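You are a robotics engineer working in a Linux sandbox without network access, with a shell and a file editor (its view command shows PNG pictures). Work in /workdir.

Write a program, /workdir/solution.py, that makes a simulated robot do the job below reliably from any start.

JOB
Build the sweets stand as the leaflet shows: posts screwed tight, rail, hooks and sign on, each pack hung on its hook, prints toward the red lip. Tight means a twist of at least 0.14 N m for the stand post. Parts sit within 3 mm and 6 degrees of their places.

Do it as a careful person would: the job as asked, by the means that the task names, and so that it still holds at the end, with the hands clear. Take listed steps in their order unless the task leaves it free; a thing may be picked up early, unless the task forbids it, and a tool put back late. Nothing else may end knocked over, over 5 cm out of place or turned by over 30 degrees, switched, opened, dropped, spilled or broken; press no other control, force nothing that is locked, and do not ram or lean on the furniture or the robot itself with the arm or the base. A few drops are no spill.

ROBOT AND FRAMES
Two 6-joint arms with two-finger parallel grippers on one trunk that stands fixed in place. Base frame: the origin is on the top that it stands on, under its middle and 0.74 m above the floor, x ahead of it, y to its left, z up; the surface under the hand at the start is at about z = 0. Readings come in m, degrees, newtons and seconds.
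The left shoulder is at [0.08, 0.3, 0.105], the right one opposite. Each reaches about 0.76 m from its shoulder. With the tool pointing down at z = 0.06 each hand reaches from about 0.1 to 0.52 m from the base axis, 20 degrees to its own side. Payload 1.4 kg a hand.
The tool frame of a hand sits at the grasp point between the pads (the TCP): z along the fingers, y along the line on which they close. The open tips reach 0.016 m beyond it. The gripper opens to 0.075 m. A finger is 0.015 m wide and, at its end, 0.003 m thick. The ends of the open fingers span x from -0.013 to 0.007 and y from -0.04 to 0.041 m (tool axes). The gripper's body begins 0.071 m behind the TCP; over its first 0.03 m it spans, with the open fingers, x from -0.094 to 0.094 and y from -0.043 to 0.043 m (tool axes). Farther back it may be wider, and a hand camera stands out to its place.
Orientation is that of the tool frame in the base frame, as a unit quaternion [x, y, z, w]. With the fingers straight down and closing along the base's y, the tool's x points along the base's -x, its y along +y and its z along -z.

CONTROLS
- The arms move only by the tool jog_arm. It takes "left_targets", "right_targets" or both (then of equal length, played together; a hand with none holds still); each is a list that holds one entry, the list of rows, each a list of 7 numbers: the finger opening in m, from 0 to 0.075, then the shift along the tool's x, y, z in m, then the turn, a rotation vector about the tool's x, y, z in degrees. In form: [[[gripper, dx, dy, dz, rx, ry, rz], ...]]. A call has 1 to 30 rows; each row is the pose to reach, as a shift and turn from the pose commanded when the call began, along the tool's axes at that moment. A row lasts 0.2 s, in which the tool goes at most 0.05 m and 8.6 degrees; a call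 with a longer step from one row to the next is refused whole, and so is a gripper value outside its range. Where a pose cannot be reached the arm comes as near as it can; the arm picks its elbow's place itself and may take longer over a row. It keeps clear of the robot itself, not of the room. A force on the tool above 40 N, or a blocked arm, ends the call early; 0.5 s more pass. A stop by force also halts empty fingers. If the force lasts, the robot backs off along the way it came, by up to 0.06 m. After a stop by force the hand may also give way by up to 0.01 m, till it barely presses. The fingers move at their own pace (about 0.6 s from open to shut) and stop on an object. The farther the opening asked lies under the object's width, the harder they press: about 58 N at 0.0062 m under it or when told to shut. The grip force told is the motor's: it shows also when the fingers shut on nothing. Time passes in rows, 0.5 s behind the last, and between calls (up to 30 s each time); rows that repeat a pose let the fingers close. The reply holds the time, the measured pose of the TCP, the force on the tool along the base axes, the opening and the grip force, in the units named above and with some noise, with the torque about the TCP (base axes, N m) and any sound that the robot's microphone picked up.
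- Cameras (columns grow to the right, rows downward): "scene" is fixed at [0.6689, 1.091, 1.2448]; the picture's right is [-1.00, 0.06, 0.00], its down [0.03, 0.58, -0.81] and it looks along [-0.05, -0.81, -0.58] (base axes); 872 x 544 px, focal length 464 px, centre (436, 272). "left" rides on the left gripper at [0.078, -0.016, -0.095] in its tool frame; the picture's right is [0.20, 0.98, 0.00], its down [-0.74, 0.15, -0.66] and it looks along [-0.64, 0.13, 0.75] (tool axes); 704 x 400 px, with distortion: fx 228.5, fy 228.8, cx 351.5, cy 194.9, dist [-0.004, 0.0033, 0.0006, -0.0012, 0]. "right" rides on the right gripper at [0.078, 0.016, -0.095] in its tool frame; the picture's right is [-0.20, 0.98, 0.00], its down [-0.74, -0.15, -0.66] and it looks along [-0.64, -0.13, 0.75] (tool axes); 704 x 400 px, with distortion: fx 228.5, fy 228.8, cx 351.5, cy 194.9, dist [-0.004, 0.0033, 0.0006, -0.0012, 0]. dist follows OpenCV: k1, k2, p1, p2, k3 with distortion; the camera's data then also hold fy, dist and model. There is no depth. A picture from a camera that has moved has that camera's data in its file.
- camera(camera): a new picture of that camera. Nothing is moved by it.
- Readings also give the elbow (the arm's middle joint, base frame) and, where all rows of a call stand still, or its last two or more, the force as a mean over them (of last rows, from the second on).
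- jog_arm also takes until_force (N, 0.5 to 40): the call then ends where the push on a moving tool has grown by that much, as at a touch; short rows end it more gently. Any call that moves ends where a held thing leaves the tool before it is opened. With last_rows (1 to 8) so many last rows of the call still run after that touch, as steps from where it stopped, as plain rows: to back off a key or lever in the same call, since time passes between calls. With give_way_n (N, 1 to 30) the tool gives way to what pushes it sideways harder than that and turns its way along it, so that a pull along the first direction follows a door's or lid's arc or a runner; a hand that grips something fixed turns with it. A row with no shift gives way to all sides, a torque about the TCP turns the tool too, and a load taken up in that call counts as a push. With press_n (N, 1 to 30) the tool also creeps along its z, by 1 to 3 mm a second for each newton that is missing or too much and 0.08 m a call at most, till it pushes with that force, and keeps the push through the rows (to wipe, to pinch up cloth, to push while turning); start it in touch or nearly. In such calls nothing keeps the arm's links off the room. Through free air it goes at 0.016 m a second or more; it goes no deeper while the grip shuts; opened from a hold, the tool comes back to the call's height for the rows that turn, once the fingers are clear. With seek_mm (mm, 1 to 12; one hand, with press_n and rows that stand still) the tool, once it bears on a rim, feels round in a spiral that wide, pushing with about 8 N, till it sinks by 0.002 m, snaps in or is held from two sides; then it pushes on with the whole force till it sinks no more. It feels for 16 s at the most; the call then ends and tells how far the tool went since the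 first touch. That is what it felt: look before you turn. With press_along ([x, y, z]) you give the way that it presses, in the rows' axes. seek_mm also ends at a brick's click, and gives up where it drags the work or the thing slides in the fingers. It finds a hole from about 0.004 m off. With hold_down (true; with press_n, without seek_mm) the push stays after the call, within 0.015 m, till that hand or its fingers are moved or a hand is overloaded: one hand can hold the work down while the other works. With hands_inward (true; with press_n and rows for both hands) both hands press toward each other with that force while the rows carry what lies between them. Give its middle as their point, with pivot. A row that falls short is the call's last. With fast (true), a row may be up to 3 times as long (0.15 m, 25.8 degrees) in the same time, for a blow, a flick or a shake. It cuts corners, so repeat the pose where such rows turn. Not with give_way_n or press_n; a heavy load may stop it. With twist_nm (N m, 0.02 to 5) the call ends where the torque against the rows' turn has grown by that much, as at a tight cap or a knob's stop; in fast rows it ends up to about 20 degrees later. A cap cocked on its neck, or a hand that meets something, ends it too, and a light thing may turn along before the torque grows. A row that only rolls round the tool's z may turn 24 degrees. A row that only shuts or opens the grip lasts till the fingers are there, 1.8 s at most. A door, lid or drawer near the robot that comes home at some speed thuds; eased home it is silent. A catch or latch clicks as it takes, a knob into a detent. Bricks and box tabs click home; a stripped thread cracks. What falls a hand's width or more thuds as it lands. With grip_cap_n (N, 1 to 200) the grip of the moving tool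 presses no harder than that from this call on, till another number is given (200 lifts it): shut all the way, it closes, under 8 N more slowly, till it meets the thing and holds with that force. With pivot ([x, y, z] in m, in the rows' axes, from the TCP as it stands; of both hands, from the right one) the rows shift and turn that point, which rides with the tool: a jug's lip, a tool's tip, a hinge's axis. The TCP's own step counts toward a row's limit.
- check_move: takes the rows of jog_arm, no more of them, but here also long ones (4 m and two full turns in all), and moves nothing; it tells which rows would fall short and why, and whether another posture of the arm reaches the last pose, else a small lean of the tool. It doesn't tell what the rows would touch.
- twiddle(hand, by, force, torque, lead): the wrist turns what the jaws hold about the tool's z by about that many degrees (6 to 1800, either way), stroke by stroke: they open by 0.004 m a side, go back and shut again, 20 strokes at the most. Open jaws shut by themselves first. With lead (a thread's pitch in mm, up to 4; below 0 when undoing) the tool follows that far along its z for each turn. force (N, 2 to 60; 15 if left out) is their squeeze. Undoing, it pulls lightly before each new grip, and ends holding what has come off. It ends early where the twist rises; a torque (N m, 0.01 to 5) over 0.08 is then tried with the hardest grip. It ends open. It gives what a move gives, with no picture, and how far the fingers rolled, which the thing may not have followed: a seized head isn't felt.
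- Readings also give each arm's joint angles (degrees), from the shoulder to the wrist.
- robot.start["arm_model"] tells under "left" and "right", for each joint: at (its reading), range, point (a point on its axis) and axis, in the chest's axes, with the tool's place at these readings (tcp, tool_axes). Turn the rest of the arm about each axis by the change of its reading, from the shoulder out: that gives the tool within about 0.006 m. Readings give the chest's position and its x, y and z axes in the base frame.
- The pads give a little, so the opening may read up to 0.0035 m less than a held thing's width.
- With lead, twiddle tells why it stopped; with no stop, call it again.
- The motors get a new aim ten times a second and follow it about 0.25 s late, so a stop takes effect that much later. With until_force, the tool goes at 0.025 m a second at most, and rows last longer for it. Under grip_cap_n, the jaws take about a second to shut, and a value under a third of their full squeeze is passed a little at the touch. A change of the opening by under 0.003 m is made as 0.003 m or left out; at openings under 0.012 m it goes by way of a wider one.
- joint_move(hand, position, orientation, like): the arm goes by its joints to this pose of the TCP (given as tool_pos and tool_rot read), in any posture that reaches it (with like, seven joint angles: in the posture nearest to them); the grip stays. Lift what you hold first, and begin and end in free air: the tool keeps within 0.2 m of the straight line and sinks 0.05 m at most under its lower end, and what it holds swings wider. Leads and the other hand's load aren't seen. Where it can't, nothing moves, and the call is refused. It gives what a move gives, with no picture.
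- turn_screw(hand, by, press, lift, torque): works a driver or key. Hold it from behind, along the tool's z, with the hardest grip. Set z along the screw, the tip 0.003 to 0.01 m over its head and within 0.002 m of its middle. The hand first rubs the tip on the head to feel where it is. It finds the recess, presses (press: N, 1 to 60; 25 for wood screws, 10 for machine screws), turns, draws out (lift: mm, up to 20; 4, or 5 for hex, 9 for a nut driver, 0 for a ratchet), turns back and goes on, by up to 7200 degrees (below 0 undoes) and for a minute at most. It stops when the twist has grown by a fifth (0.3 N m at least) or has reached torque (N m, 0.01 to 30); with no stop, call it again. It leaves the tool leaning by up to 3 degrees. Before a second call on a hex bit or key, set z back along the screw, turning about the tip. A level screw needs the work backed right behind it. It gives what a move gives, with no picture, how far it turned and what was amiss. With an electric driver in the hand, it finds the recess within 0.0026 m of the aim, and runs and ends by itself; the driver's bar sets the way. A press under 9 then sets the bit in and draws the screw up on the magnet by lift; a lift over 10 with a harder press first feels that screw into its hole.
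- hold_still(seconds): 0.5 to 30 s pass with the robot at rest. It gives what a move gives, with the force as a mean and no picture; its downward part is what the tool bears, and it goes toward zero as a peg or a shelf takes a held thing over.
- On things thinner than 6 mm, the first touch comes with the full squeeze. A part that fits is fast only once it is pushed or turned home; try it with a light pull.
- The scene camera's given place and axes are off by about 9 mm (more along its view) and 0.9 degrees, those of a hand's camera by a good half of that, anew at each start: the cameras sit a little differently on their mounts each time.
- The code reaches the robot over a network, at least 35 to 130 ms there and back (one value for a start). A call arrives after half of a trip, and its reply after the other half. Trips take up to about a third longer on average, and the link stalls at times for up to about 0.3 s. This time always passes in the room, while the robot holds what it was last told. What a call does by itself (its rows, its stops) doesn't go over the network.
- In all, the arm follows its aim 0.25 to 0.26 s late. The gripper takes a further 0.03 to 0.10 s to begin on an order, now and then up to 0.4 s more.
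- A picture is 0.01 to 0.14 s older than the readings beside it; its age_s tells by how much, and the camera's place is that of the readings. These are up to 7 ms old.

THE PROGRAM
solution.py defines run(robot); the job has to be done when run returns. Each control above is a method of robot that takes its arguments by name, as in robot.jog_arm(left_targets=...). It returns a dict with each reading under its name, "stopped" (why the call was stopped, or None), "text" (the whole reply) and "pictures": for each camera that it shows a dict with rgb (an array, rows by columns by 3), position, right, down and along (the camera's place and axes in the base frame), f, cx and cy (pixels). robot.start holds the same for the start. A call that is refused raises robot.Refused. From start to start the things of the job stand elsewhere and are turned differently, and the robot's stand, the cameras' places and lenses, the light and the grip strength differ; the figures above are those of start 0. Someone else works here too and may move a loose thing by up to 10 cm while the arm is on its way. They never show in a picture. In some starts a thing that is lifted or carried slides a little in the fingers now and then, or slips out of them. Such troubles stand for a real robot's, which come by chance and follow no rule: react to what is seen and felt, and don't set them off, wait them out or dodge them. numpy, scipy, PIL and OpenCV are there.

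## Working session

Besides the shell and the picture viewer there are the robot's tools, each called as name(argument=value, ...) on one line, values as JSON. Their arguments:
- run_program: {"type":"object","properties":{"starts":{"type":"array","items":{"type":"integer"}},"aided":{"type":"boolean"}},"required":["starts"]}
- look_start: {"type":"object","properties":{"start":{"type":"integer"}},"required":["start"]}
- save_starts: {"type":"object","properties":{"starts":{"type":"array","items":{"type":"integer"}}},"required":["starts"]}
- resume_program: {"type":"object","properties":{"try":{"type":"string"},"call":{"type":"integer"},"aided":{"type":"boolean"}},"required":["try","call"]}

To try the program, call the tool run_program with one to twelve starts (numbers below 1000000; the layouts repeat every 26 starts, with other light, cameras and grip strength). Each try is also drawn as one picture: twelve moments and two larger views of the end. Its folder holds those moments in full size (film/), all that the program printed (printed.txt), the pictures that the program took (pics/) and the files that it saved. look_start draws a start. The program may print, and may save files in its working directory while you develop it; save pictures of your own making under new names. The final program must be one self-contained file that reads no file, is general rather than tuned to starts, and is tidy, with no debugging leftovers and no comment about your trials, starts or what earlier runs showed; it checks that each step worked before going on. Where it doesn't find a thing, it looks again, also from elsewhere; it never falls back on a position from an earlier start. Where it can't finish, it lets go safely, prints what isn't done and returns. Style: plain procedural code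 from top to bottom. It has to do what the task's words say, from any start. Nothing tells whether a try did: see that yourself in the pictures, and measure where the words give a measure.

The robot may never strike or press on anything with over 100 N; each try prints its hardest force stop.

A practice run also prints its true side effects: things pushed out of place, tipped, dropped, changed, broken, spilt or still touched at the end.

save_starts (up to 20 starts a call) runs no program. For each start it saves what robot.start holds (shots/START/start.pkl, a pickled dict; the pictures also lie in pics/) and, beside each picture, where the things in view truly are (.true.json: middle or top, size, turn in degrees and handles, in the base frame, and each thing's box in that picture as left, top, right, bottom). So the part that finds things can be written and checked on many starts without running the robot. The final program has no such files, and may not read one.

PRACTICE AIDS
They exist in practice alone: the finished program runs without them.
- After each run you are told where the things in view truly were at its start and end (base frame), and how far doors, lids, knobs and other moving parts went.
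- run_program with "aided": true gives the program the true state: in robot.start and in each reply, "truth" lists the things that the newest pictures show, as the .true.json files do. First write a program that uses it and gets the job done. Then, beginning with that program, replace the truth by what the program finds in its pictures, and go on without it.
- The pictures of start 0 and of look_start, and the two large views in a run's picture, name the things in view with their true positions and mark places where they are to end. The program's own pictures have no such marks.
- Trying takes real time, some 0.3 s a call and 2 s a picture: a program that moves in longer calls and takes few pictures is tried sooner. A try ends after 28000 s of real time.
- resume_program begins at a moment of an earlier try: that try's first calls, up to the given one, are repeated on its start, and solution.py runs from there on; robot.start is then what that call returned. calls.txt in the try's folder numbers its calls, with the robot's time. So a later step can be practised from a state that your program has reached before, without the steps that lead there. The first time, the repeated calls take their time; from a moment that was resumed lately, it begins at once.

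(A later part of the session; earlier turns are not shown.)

View /workdir/v/a.png

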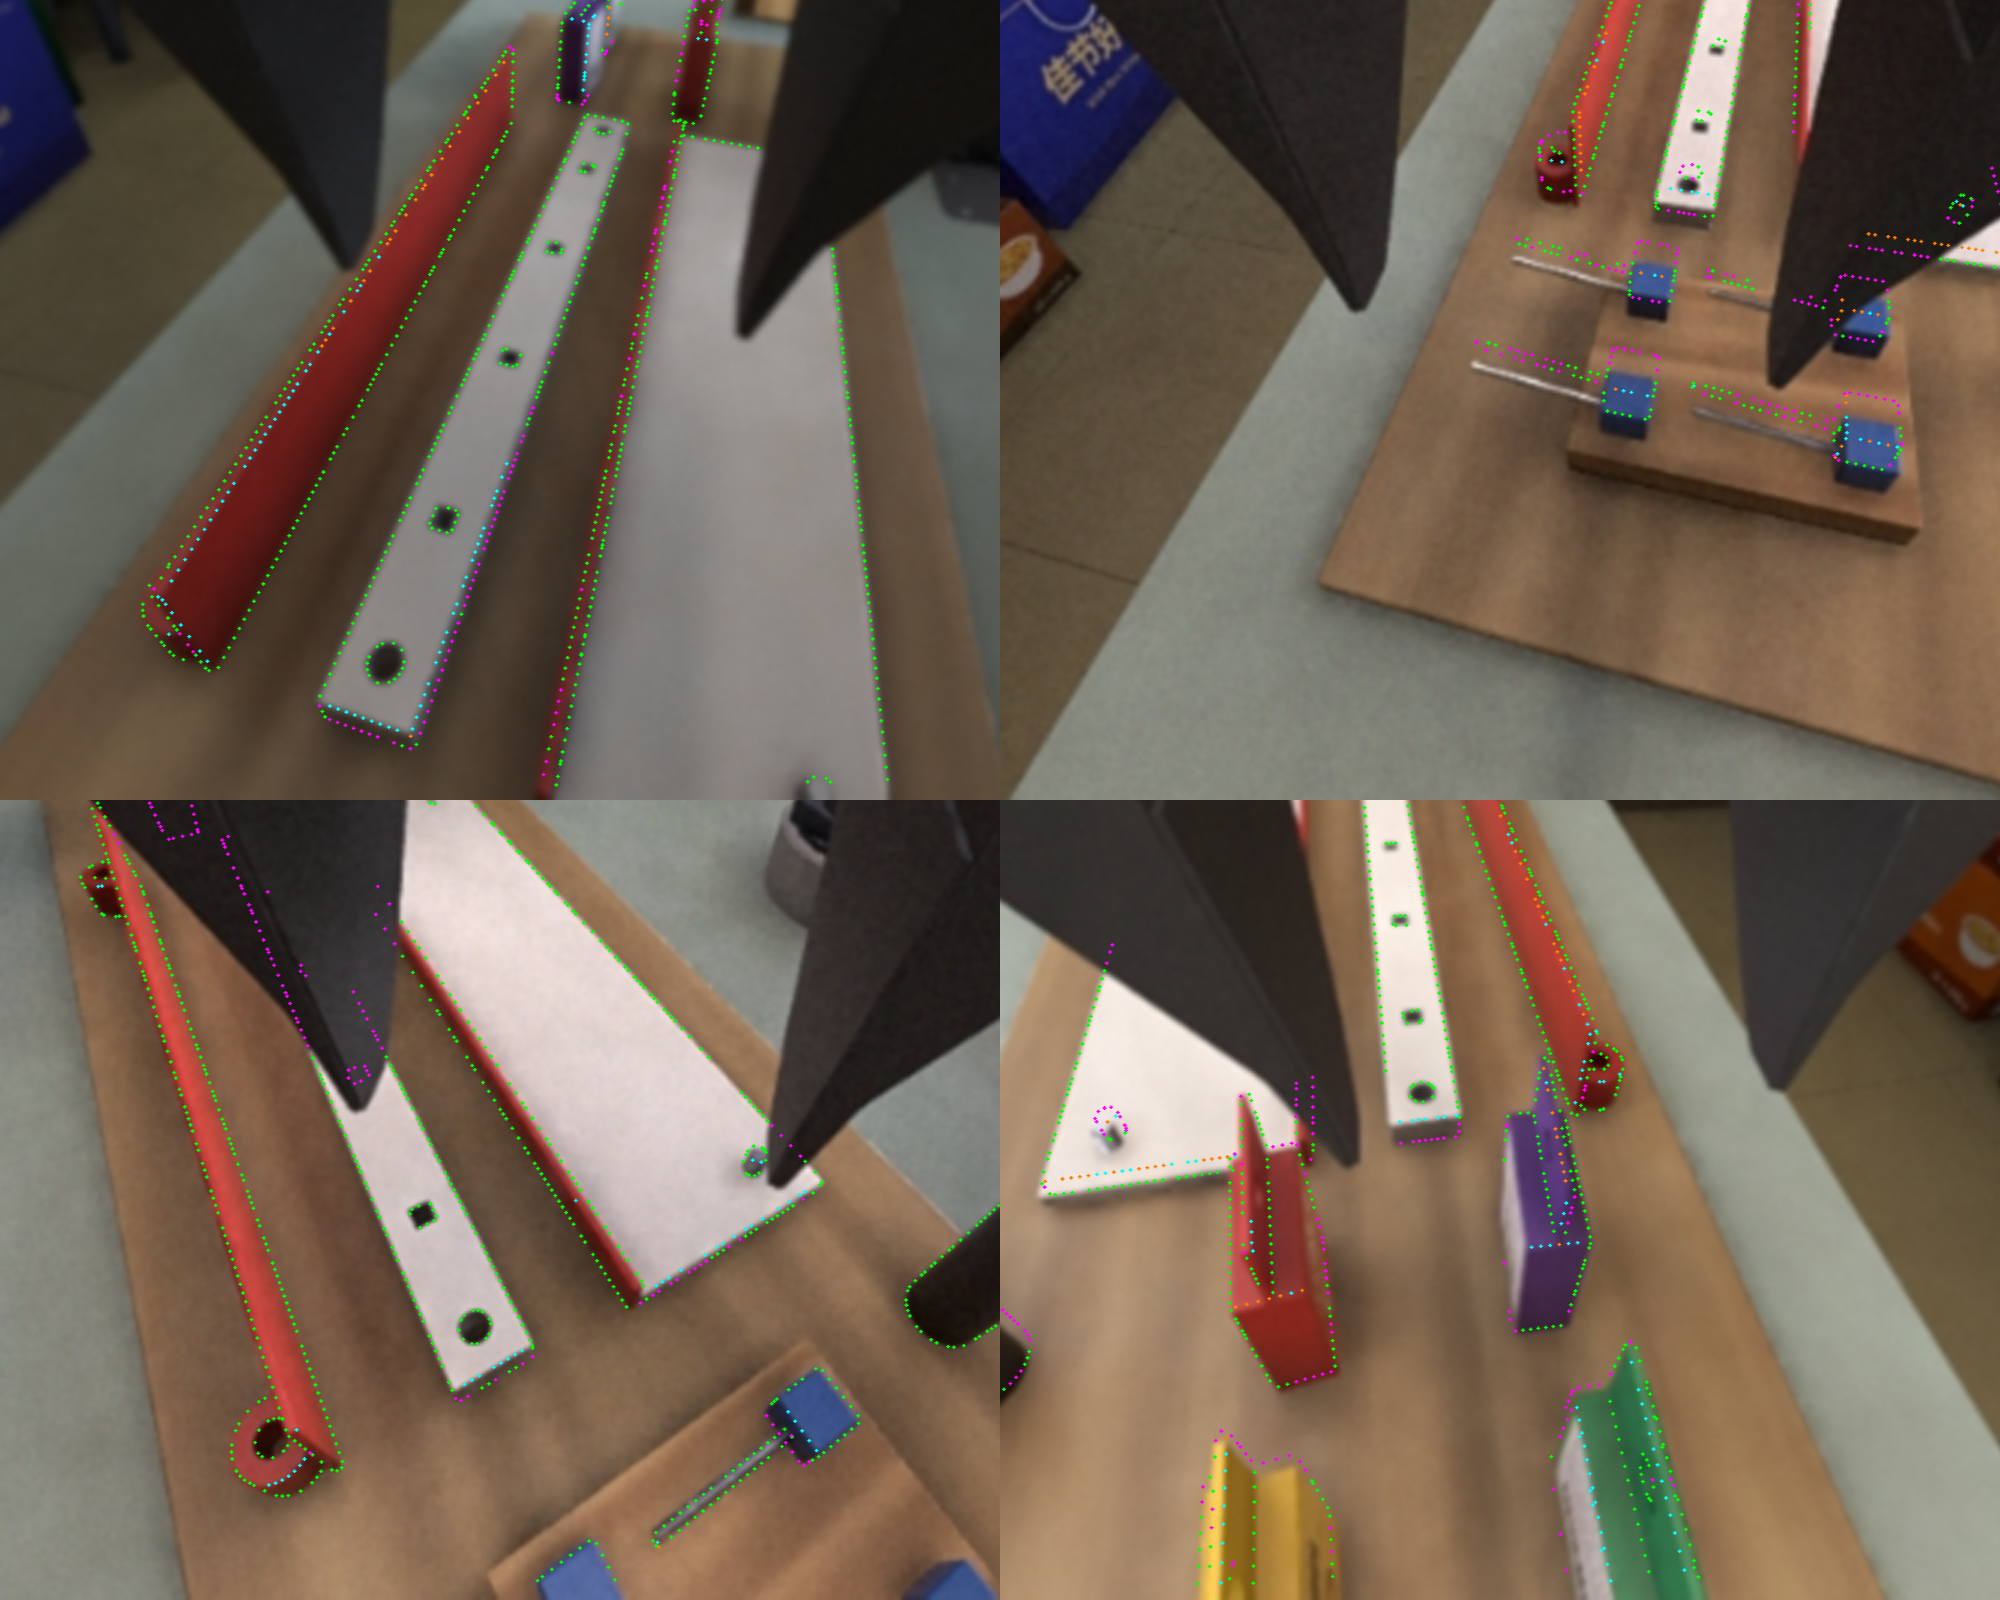

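```bash
cd /workdir/dev; ls; wc -l src/*; cat src/00_head.py src/10_geometry.py src/20_parts.py
```

```text
ba.py
ba1.py
ba2.pkl
ba2.py
bl.py
build.py
cal0.py
cs.pkl
dv.py
e_fr.py
e_settle.py
e_survey.py
exp_head.py
fg.py
fg2.py
fg3.py
fr.py
fr2.py
fr3.py
fr4.py
gen_look.py
gen_survey.py
kin.py
sol.py
src
t1.pkl
t1.py
t2.py
t3.py
t4.pkl
t4.py
t5.py
t6.py
vis0.py
   17 src/00_head.py
   65 src/10_geometry.py
  117 src/20_parts.py
  102 src/30_belief.py
  124 src/40_arms.py
  349 src/50_vision.py
  774 total
"""Builds the sweets stand: posts, rail, hooks, sign, packs."""
from types import SimpleNamespace

import cv2
import numpy as np
from scipy.linalg import eigvalsh
from scipy.spatial import ConvexHull
from scipy.spatial.transform import Rotation
import pickle  # DEV

MM = 0.001
DEG = np.pi / 180
HANDS = ("left", "right")


class Trouble(Exception):
    """A step did not work out."""
# ---------------------------------------------------------------- rigid motions

def frame(R=np.eye(3), t=(0, 0, 0)):
    T = np.eye(4)
    T[:3, :3], T[:3, 3] = R, t
    return T


def rotation(vector):
    return cv2.Rodrigues(np.asarray(vector, float))[0]


def shift(x=0, y=0, z=0):
    return frame(t=(x, y, z))


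def turn(x=0, y=0, z=0):
    """A turn by these angles in degrees, about x first and about z last."""
    return frame(Rotation.from_euler("xyz", (x, y, z), degrees=True).as_matrix())


def nudge(v):
    """The motion of a shift v[:3] and a rotation vector v[3:]."""
    return frame(rotation(v[3:]), v[:3])


def as_nudge(T):
    return np.r_[T[:3, 3], Rotation.from_matrix(T[:3, :3]).as_rotvec()]


def inverse(T):
    return frame(T[:3, :3].T, -T[:3, :3].T @ T[:3, 3])


def apply(T, points):
    return points @ T[:3, :3].T + T[:3, 3]


def adjoint(T):
    """Turns a small motion in the frame T into the same motion in T's parent frame."""
    R, (x, y, z) = T[:3, :3], T[:3, 3]
    A = np.zeros((6, 6))
    A[:3, :3] = A[3:, 3:] = R
    A[:3, 3:] = np.array([[0, -z, y], [z, 0, -x], [-y, x, 0]]) @ R
    return A


def between(A, B, share):
    v = as_nudge(inverse(A) @ B)
    return A @ nudge(v * share)


def apart(A, B):
    """Distance (m) and angle (rad) between two poses."""
    v = as_nudge(inverse(A) @ B)
    return np.linalg.norm(v[:3]), np.linalg.norm(v[3:])


def unit(v):
    return v / (np.linalg.norm(v, axis=-1, keepdims=True) + 1e-12)


def spread(mm, degrees):
    """Standard deviations of a pose; each argument is one number or one for each axis."""
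    return np.r_[np.broadcast_to(mm, 3) * MM, np.broadcast_to(degrees, 3) * DEG]
# ---------------------------------------------------------------- shapes
# Parts are made of convex solids, given in mm. A part's x points to its front, its z up.

def solid(colour, corners):
    """A convex solid, with points along its edges and the normals of the two faces that meet there."""
    corners = np.array(corners, float) * MM
    hull = ConvexHull(corners)
    edges = []
    for face, others in enumerate(hull.neighbors):
        for k, other in enumerate(others):
            one, two = hull.equations[[face, other], :3]
            if face < other and one @ two < 0.9999:
                edges += edge_points(*corners[np.delete(hull.simplices[face], k)], one, two)
    return SimpleNamespace(colour=colour, corners=corners, edges=np.array(edges), facing=np.zeros(3),
                           planes=np.unique(hull.equations.round(7), axis=0))


def edge_points(a, b, one, two):
    count = int(np.linalg.norm(b - a) / (3 * MM)) + 1
    return [(a + (b - a) * (i + 0.5) / count, b - a, one, two) for i in range(count)]


def box(colour, xs, ys, zs):
    return solid(colour, [(x, y, z) for x in xs for y in ys for z in zs])


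def circle(centre, radius, normal=(0, 0, 1), sides=20):
    normal = unit(np.array(normal, float))
    u = np.cross((0, 1, 0), normal)
    angles = (np.arange(sides) + 0.5) * 2 * np.pi / sides
    radius = radius * 2 / (1 + np.cos(np.pi / sides)) if sides > 4 else radius * np.sqrt(2)
    return centre + radius * (np.outer(np.cos(angles), u) + np.outer(np.sin(angles), np.cross(normal, u)))


def cylinder(colour, a, b, radius, end_radius=None):
    axis = np.subtract(b, a)
    return solid(colour, np.r_[circle(a, radius, axis), circle(b, end_radius or radius, axis)])


def hole(colour, centre, radius, normal=(0, 0, 1), sides=20):
    """The rim of a hole in a face of that colour. It counts as an outline with the hole outside."""
    rim, normal = circle(centre, radius, normal, sides) * MM, np.array(normal, float)
    edges = [point for a, b in zip(rim, np.roll(rim, -1, 0))
             for point in edge_points(a, b, normal, unit(np.cross(normal, b - a)))]
    return SimpleNamespace(colour=colour, edges=np.array(edges))


def shape(solids, holes=()):
    pieces = list(solids) + list(holes)
    edges = np.concatenate([piece.edges for piece in pieces])
    counts = [len(piece.edges) for piece in pieces]
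    return SimpleNamespace(solids=solids, colour=solids[0].colour, edges=edges,
                           corners=np.concatenate([one.corners for one in solids]),
                           edge_colour=np.repeat([piece.colour for piece in pieces], counts),
                           is_rim=np.repeat(np.arange(len(pieces)) >= len(solids), counts))


def pack_shape(colour):
    label = box("white", (-10.2, -9), (-22, 22), (3, 63))
    label.facing = np.array([-1, 0, 0])
    return shape([box(colour, (-10, 10), (-25, 25), (0, 66)), box(colour, (-1, 1), (-25, 25), (66, 95)), label],
                 [hole(colour, (side, 0, 84), 4.4, (side, 0, 0)) for side in (-1, 1)])


BOARD_TOP = 8 * MM
STUD_X, STUD_Y, PLATE, STUD_TOP = -27, 165, 10, 21.5
POST_BODY, POST_TOP, RAIL_HEIGHT = 96, 128, 16
HOOK_Y = (117, 39, -39, -117)
PACKS = ("purple", "yellow", "green", "red")
ROD = np.array([(9, 0, 7), (62, 0, 15.3)])
SHAPES = {
    "foot": shape([box("white", (-49.5, 45.5), (-185, 185), (0, PLATE)),
                   box("red", (45.5, 49.5), (-185, 185), (0, 21.5))]
                  + [cylinder("metal", (STUD_X, y, PLATE), (STUD_X, y, STUD_TOP), 3.9) for y in (-STUD_Y, STUD_Y)]),
    "rail": shape([box("white", (-15, 15), (-180, 180), (0, RAIL_HEIGHT))],
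                  [hole("white", (0, y, RAIL_HEIGHT), 5.7) for y in (-STUD_Y, STUD_Y)]
                  + [hole("white", (0, y, RAIL_HEIGHT), 4.35, sides=4) for y in HOOK_Y]),
    "sign": shape([box("red", (-13.3, -10.1), (-178, 178), (0, 58))]
                  + [cylinder("red", (0, y, 0), (0, y, 22), 12.3) for y in (-STUD_Y, STUD_Y)],
                  [hole("red", (0, y, 22), 5.4) for y in (-STUD_Y, STUD_Y)]),
    "post": shape([cylinder("black", (0, 0, 0), (0, 0, POST_BODY), 13),
                   cylinder("metal", (0, 0, POST_BODY), (0, 0, 124), 5),
                   cylinder("metal", (0, 0, 124), (0, 0, POST_TOP), 5, 3)]),
    "hook": shape([box("blue", (-8.8, 8.8), (-8.8, 8.8), (0, 17.8)), cylinder("metal", *ROD, 1.5)]),
    **{colour + " pack": pack_shape(colour) for colour in PACKS}}
KIND = {"foot": "foot", "rail": "rail", "sign": "sign",
        **{colour + " pack": colour + " pack" for colour in PACKS},
        **{f"post {i + 1}": "post" for i in range(2)}, **{f"hook {i + 1}": "hook" for i in range(4)}}

# How each kind of part may rest: its pose over a spot of the board, and by how much that may vary.
STANDING = shift(z=BOARD_TOP), spread((30, 30, 0.1), (0.05, 0.05, 10))
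RESTS = {kind: [STANDING] for kind in SHAPES}
RESTS["hook"] = [(shift(z=BOARD_TOP + 18 * MM), spread((30, 30, 0.4), (1, 1, 10)))]

# The hand in its tool frame. A finger's y counts outward from its pad.
FINGER = [solid("black", [(8.5, 0, 17), (-6, 0, 17), (7, 3.5, 15), (-6, 3, 16), (8.5, 0, -12), (7.5, 7.6, -12),
                          (-22, 0, -3), (-28, 0, -12), (-26, 7.6, -12)]),
          solid("black", [(8.5, 0, -12), (7.5, 7.6, -12), (-28, 0, -12), (-26, 7.6, -12), (-44, 0, -35),
                          (8.5, 23, -48), (-44, 23, -48), (8.5, 0, -64), (8.5, 26, -64), (-50, 0, -64), (-50, 26, -64)])]
FINGER_EDGES = np.array([[(6.2, 3, 13.4), (6.7, 7.1, -11.5)], [(6.7, 7.1, -11.5), (7.2, 21.9, -48)],
                         [(7.9, 0, 16.1), (-5.2, 0, 16.4)], [(-5.2, 0, 16.4), (-21.4, 0, -3)],
                         [(-21.4, 0, -3), (-43.3, 0, -35)]]) * MM
PALM = [box("black", (-75, 0), (-55, 55), (-101, -60)), box("black", (-80, -5), (-35, 35), (-190, -101))]
CAMERA_BODY = box("black", (-5, 94), (-43, 43), (-135, -78))


def inside(one, points):
    """How far the points lie inside a solid; below zero outside."""
    return -(points @ one.planes[:, :3].T + one.planes[:, 3]).max(1)


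def crossed(one, eye, points):
    """Whether the lines of sight from the eye to the points pass through a solid."""
    start = one.planes[:, :3] @ eye + one.planes[:, 3] + 0.25 * MM
    slope = (points - eye) @ one.planes[:, :3].T
    share = -start / np.where(slope == 0, 1e-12, slope)
    return np.where(slope < 0, share, 0).max(1) < np.where(slope >= 0, share, 1).min(1).clip(max=1)
```

```bash
cd /workdir/dev; cat src/30_belief.py src/40_arms.py
```

```text
# ---------------------------------------------------------------- belief
# One Kalman filter holds the pose of every part and all that is off in the arms and cameras.
# Each unknown has six numbers. A pose is kept relative to its parent: the room, a hand or a part.

ARM_UNKNOWNS = [hand + what for hand in HANDS for what in (" base", " zero", " slack", "", " camera")]
SLOT = {name: slice(6 * i, 6 * i + 6) for i, name in enumerate(ARM_UNKNOWNS + list(KIND))}
SLACK = np.full(6, 0.07 * DEG)
DRIFT = spread(0.5, 0.1)
cov = np.zeros((6 * len(SLOT),) * 2)
value, parent, arms = {}, {}, {}


def assume(name, guess, sigma, on=None):
    """Starts an unknown afresh."""
    value[name], parent[name] = guess, on
    cov[SLOT[name], :] = cov[:, SLOT[name]] = 0
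    loosen(name, sigma)


def loosen(name, sigma):
    cov[SLOT[name], SLOT[name]] += np.diag(np.square(sigma))


def fade(name, keep, sigma):
    """Lets an error that changes as the arm moves fall back to its usual spread."""
    keep = np.broadcast_to(keep, 6)
    old = value[name]
    value[name] = old * keep if old.ndim == 1 else nudge(as_nudge(old) * keep)
    cov[SLOT[name], :] *= keep[:, None]
    cov[:, SLOT[name]] *= keep
    loosen(name, sigma * np.sqrt(1 - keep ** 2))


def correct(step):
    for name, old in value.items():
        value[name] = old + step[SLOT[name]] if old.ndim == 1 else old @ nudge(step[SLOT[name]])


def chain(hand, q):
    """The tool's pose at these joint angles, and what each joint does to it in the tool's axes."""
    arm = arms[hand]
    T, screws = arm.chest, np.zeros((6, 6))
    for j, (axis, point) in enumerate(zip(arm.axes, arm.points)):
        screws[:, j] = adjoint(T) @ arm.screws[j]
        R = rotation(axis * (q[j] - arm.at[j]))
        T = T @ frame(R, point - R @ point)
    T = T @ arm.tool
    return T, adjoint(inverse(T)) @ screws


def true_chain(hand, q):
    """Like chain, but where the hand truly is when its joints read q."""
    T, screws = chain(hand, q + value[hand + " zero"] + value[hand + " slack"])
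    return value[hand + " base"] @ T @ value[hand], screws


def linearise(name):
    """The pose in the room, and how it changes (in its own axes) with each unknown."""
    J = np.zeros((6, len(cov)))
    if name is None:
        return np.eye(4), J
    if name in HANDS:
        T, screws = true_chain(name, arms[name].q)
        J[:, SLOT[name + " base"]] = adjoint(inverse(T) @ value[name + " base"])
        J[:, SLOT[name + " zero"]] = J[:, SLOT[name + " slack"]] = screws
    else:
        T, J = linearise(parent[name])
        T, J = T @ value[name], adjoint(inverse(value[name])) @ J
    J[:, SLOT[name]] += np.eye(6)
    return T, J


def pose(name):
    return linearise(name)[0]


def relative(name, to):
    """The pose of one frame seen from another, and its change with each unknown."""
    (A, JA), (B, JB) = linearise(to), linearise(name)
    T = inverse(A) @ B
    return T, JB - adjoint(inverse(T)) @ JA


def hand_over(name, to):
    """From now on the part rides with another parent."""
    value[name], J = relative(name, to)
    parent[name] = to
    cov[SLOT[name], :] = J @ cov
    cov[:, SLOT[name]] = cov @ J.T


def insist(name, to, target, noise):
    """Takes in the knowledge that one frame lies at target, seen from another."""
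    total = np.zeros(len(cov))
    for _ in range(3):
        T, J = relative(name, to)
        gain = cov @ J.T @ np.linalg.inv(J @ cov @ J.T + noise)
        step = gain @ (as_nudge(inverse(T) @ target) + J @ total) - total
        correct(step)
        total += step
    cov[:] = cov - gain @ J @ cov
    cov[:] = (cov + cov.T) / 2
# ---------------------------------------------------------------- arms

JOINTS = [0, 1, 3, 4, 5, 6]
FRICTION = np.array([0.2, 0.62, 0.35, 0.2, 0.2, 0.25]) * DEG
WEIGHT = np.array([1, 1, 1, 0.15, 0.15, 0.15])
OPEN = 0.075


def read_pose(reply, hand):
    return frame(Rotation.from_quat(reply[hand + "_tool_rot"]).as_matrix(), reply[hand + "_tool_pos"])


def set_up_arms(start):
    for hand in HANDS:
        model = start["arm_model"][hand]
        axes, points = unit(np.array(model["axis"])[JOINTS]), np.array(model["point"])[JOINTS]
        limits = np.array(model["range"])[JOINTS] * DEG
        arms[hand] = SimpleNamespace(
            chest=frame(np.array(start["chest axes"]).T, start["chest position"]),
            tool=frame(Rotation.from_matrix(np.array(model["tool_axes"]).T).as_matrix(), model["tcp"]),
            axes=axes, points=points, screws=np.c_[np.cross(points, axes), axes],
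            at=np.array(model["at"])[JOINTS] * DEG, low=limits[:, 0], high=limits[:, 1],
            q=np.array(model["at"])[JOINTS] * DEG, aim=read_pose(start, hand), aim_known=False,
            bias=np.zeros(6), grip=OPEN, holds=None)
        picture = start["pictures"][hand]
        view = Rotation.from_matrix(np.c_[picture["right"], picture["down"], picture["along"]]).as_matrix()
        mount = inverse(read_pose(start, hand)) @ frame(view, picture["position"])
        assume(hand + " base", np.eye(4), spread(6, 0.7))
        assume(hand + " zero", np.zeros(6), np.full(6, 2.5 * DEG))
        assume(hand + " slack", np.zeros(6), SLACK)
        assume(hand, np.eye(4), DRIFT)
        assume(hand + " camera", mount, spread((3, 3, 6), 0.4), on=hand)
    take_readings(start)


def solve(hand, goal, q, model=true_chain, margin=1.2 * DEG):
    """Joint readings near q that bring the tool to the goal, and by how much (m) they miss it."""
    arm = arms[hand]
    low, high = arm.low + margin, arm.high - margin
    for _ in range(40):
        T, screws = model(hand, q)
        error, J = as_nudge(inverse(T) @ goal) * WEIGHT, screws * WEIGHT[:, None]
        pull = J.T @ error
        J[:, ((q <= low) & (pull < 0)) | ((q >= high) & (pull > 0))] = 0
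        step = np.linalg.solve(J.T @ J + 1e-5 * np.eye(6), J.T @ error)
        q = np.clip(q + step * min(1, 0.4 / (np.abs(step).max() + 1e-12)), low, high)
        if np.abs(step).max() < 1e-4:
            break
    return q, np.linalg.norm(error)


def take_readings(reply):
    for hand, arm in arms.items():
        q = solve(hand, read_pose(reply, hand), np.array(reply[hand + "_joint angles"])[JOINTS] * DEG, chain, -0.1)[0]
        moved = np.maximum(np.abs(q - arm.q) - 0.1 * DEG, 0)
        fade(hand + " slack", np.exp(-moved / DEG), SLACK)
        fade(hand, np.exp(-np.linalg.norm(moved) / (60 * DEG)), DRIFT)
        arm.q, arm.width = q, reply[hand + "_width"]
        arm.force = np.array(reply[hand + "_force"])
    return reply


def lose_aim(hand):
    """After a call that moves by itself, the command lies somewhere within the joints' friction."""
    arm = arms[hand]
    lead = solve(hand, arm.aim, arm.q, chain, -0.1)[0] - arm.q - arm.bias
    arm.aim = chain(hand, arm.q + arm.bias + 0.5 * np.clip(lead, -FRICTION, FRICTION))[0]
    arm.aim_known = False


def regain_aim(robot, hand):
    """In free air, a move by joints to where the hand is makes its command known again."""
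    arm = arms[hand]
    if arm.aim_known:
        return
    here = chain(hand, arm.q)[0]
    like = np.insert(arm.q / DEG, 2, 0).tolist()
    try:
        take_readings(robot.joint_move(hand=hand, position=here[:3, 3].tolist(), like=like,
                                       orientation=Rotation.from_matrix(here[:3, :3]).as_quat().tolist()))
        arm.aim, arm.aim_known = here, True
        arm.bias[:] = 0
    except robot.Refused:
        pass


def send(robot, hand, aims, **options):
    """Commands the tool through these poses, one a row."""
    arm = arms[hand]
    for first in range(0, len(aims), 30):
        batch = aims[first:first + 30]
        steps = [as_nudge(inverse(arm.aim) @ aim) for aim in batch]
        rows = [[float(arm.grip), *step[:3].tolist(), *(step[3:] / DEG).tolist()] for step in steps]
        reply = take_readings(robot.jog_arm(**{hand + "_targets": [rows]}, **options))
        arm.aim = batch[-1]
        if reply["stopped"] or "press_n" in options:
            lose_aim(hand)
        if reply["stopped"]:
            break
    return reply


def drive(robot, hand, path, pace=0.03, free=True, **options):
    """Moves through joint readings. Each joint's command leads by what its friction holds back."""
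    arm = arms[hand]
    aims, last, start, held, way = [arm.aim], arm.q, arm.q, arm.q, np.zeros(6)
    for goal in path:
        distance, angle = apart(chain(hand, last)[0], chain(hand, goal)[0])
        count = int(max(distance / pace, angle / (7 * DEG), np.abs(goal - last).max() / (7 * DEG))) + 1
        for q in np.linspace(last, goal, count + 1)[1:]:
            moving = np.abs(q - held) > 0.04 * DEG
            way, held = np.where(moving, np.sign(q - held), way), np.where(moving, q, held)
            command = np.clip(q + arm.bias + way * FRICTION, arm.low, arm.high)
            aim, before = chain(hand, command)[0], aims[-1]
            distance, angle = apart(before, aim)
            parts = int(max(distance / 0.048, angle / (8.4 * DEG))) + 1
            aims += [between(before, aim, (i + 1) / parts) for i in range(parts)]
        last = goal
    reply = send(robot, hand, aims[1:] + aims[-1:], **options)
    if free and not reply["stopped"]:
        short = (command - arm.q - arm.bias - way * FRICTION) * np.abs(way)
        short = np.where(np.abs(arm.q - start) > 0.04 * DEG, short, np.where(short * way > 0, short, 0))
        arm.bias += 0.3 * short
    return reply
```

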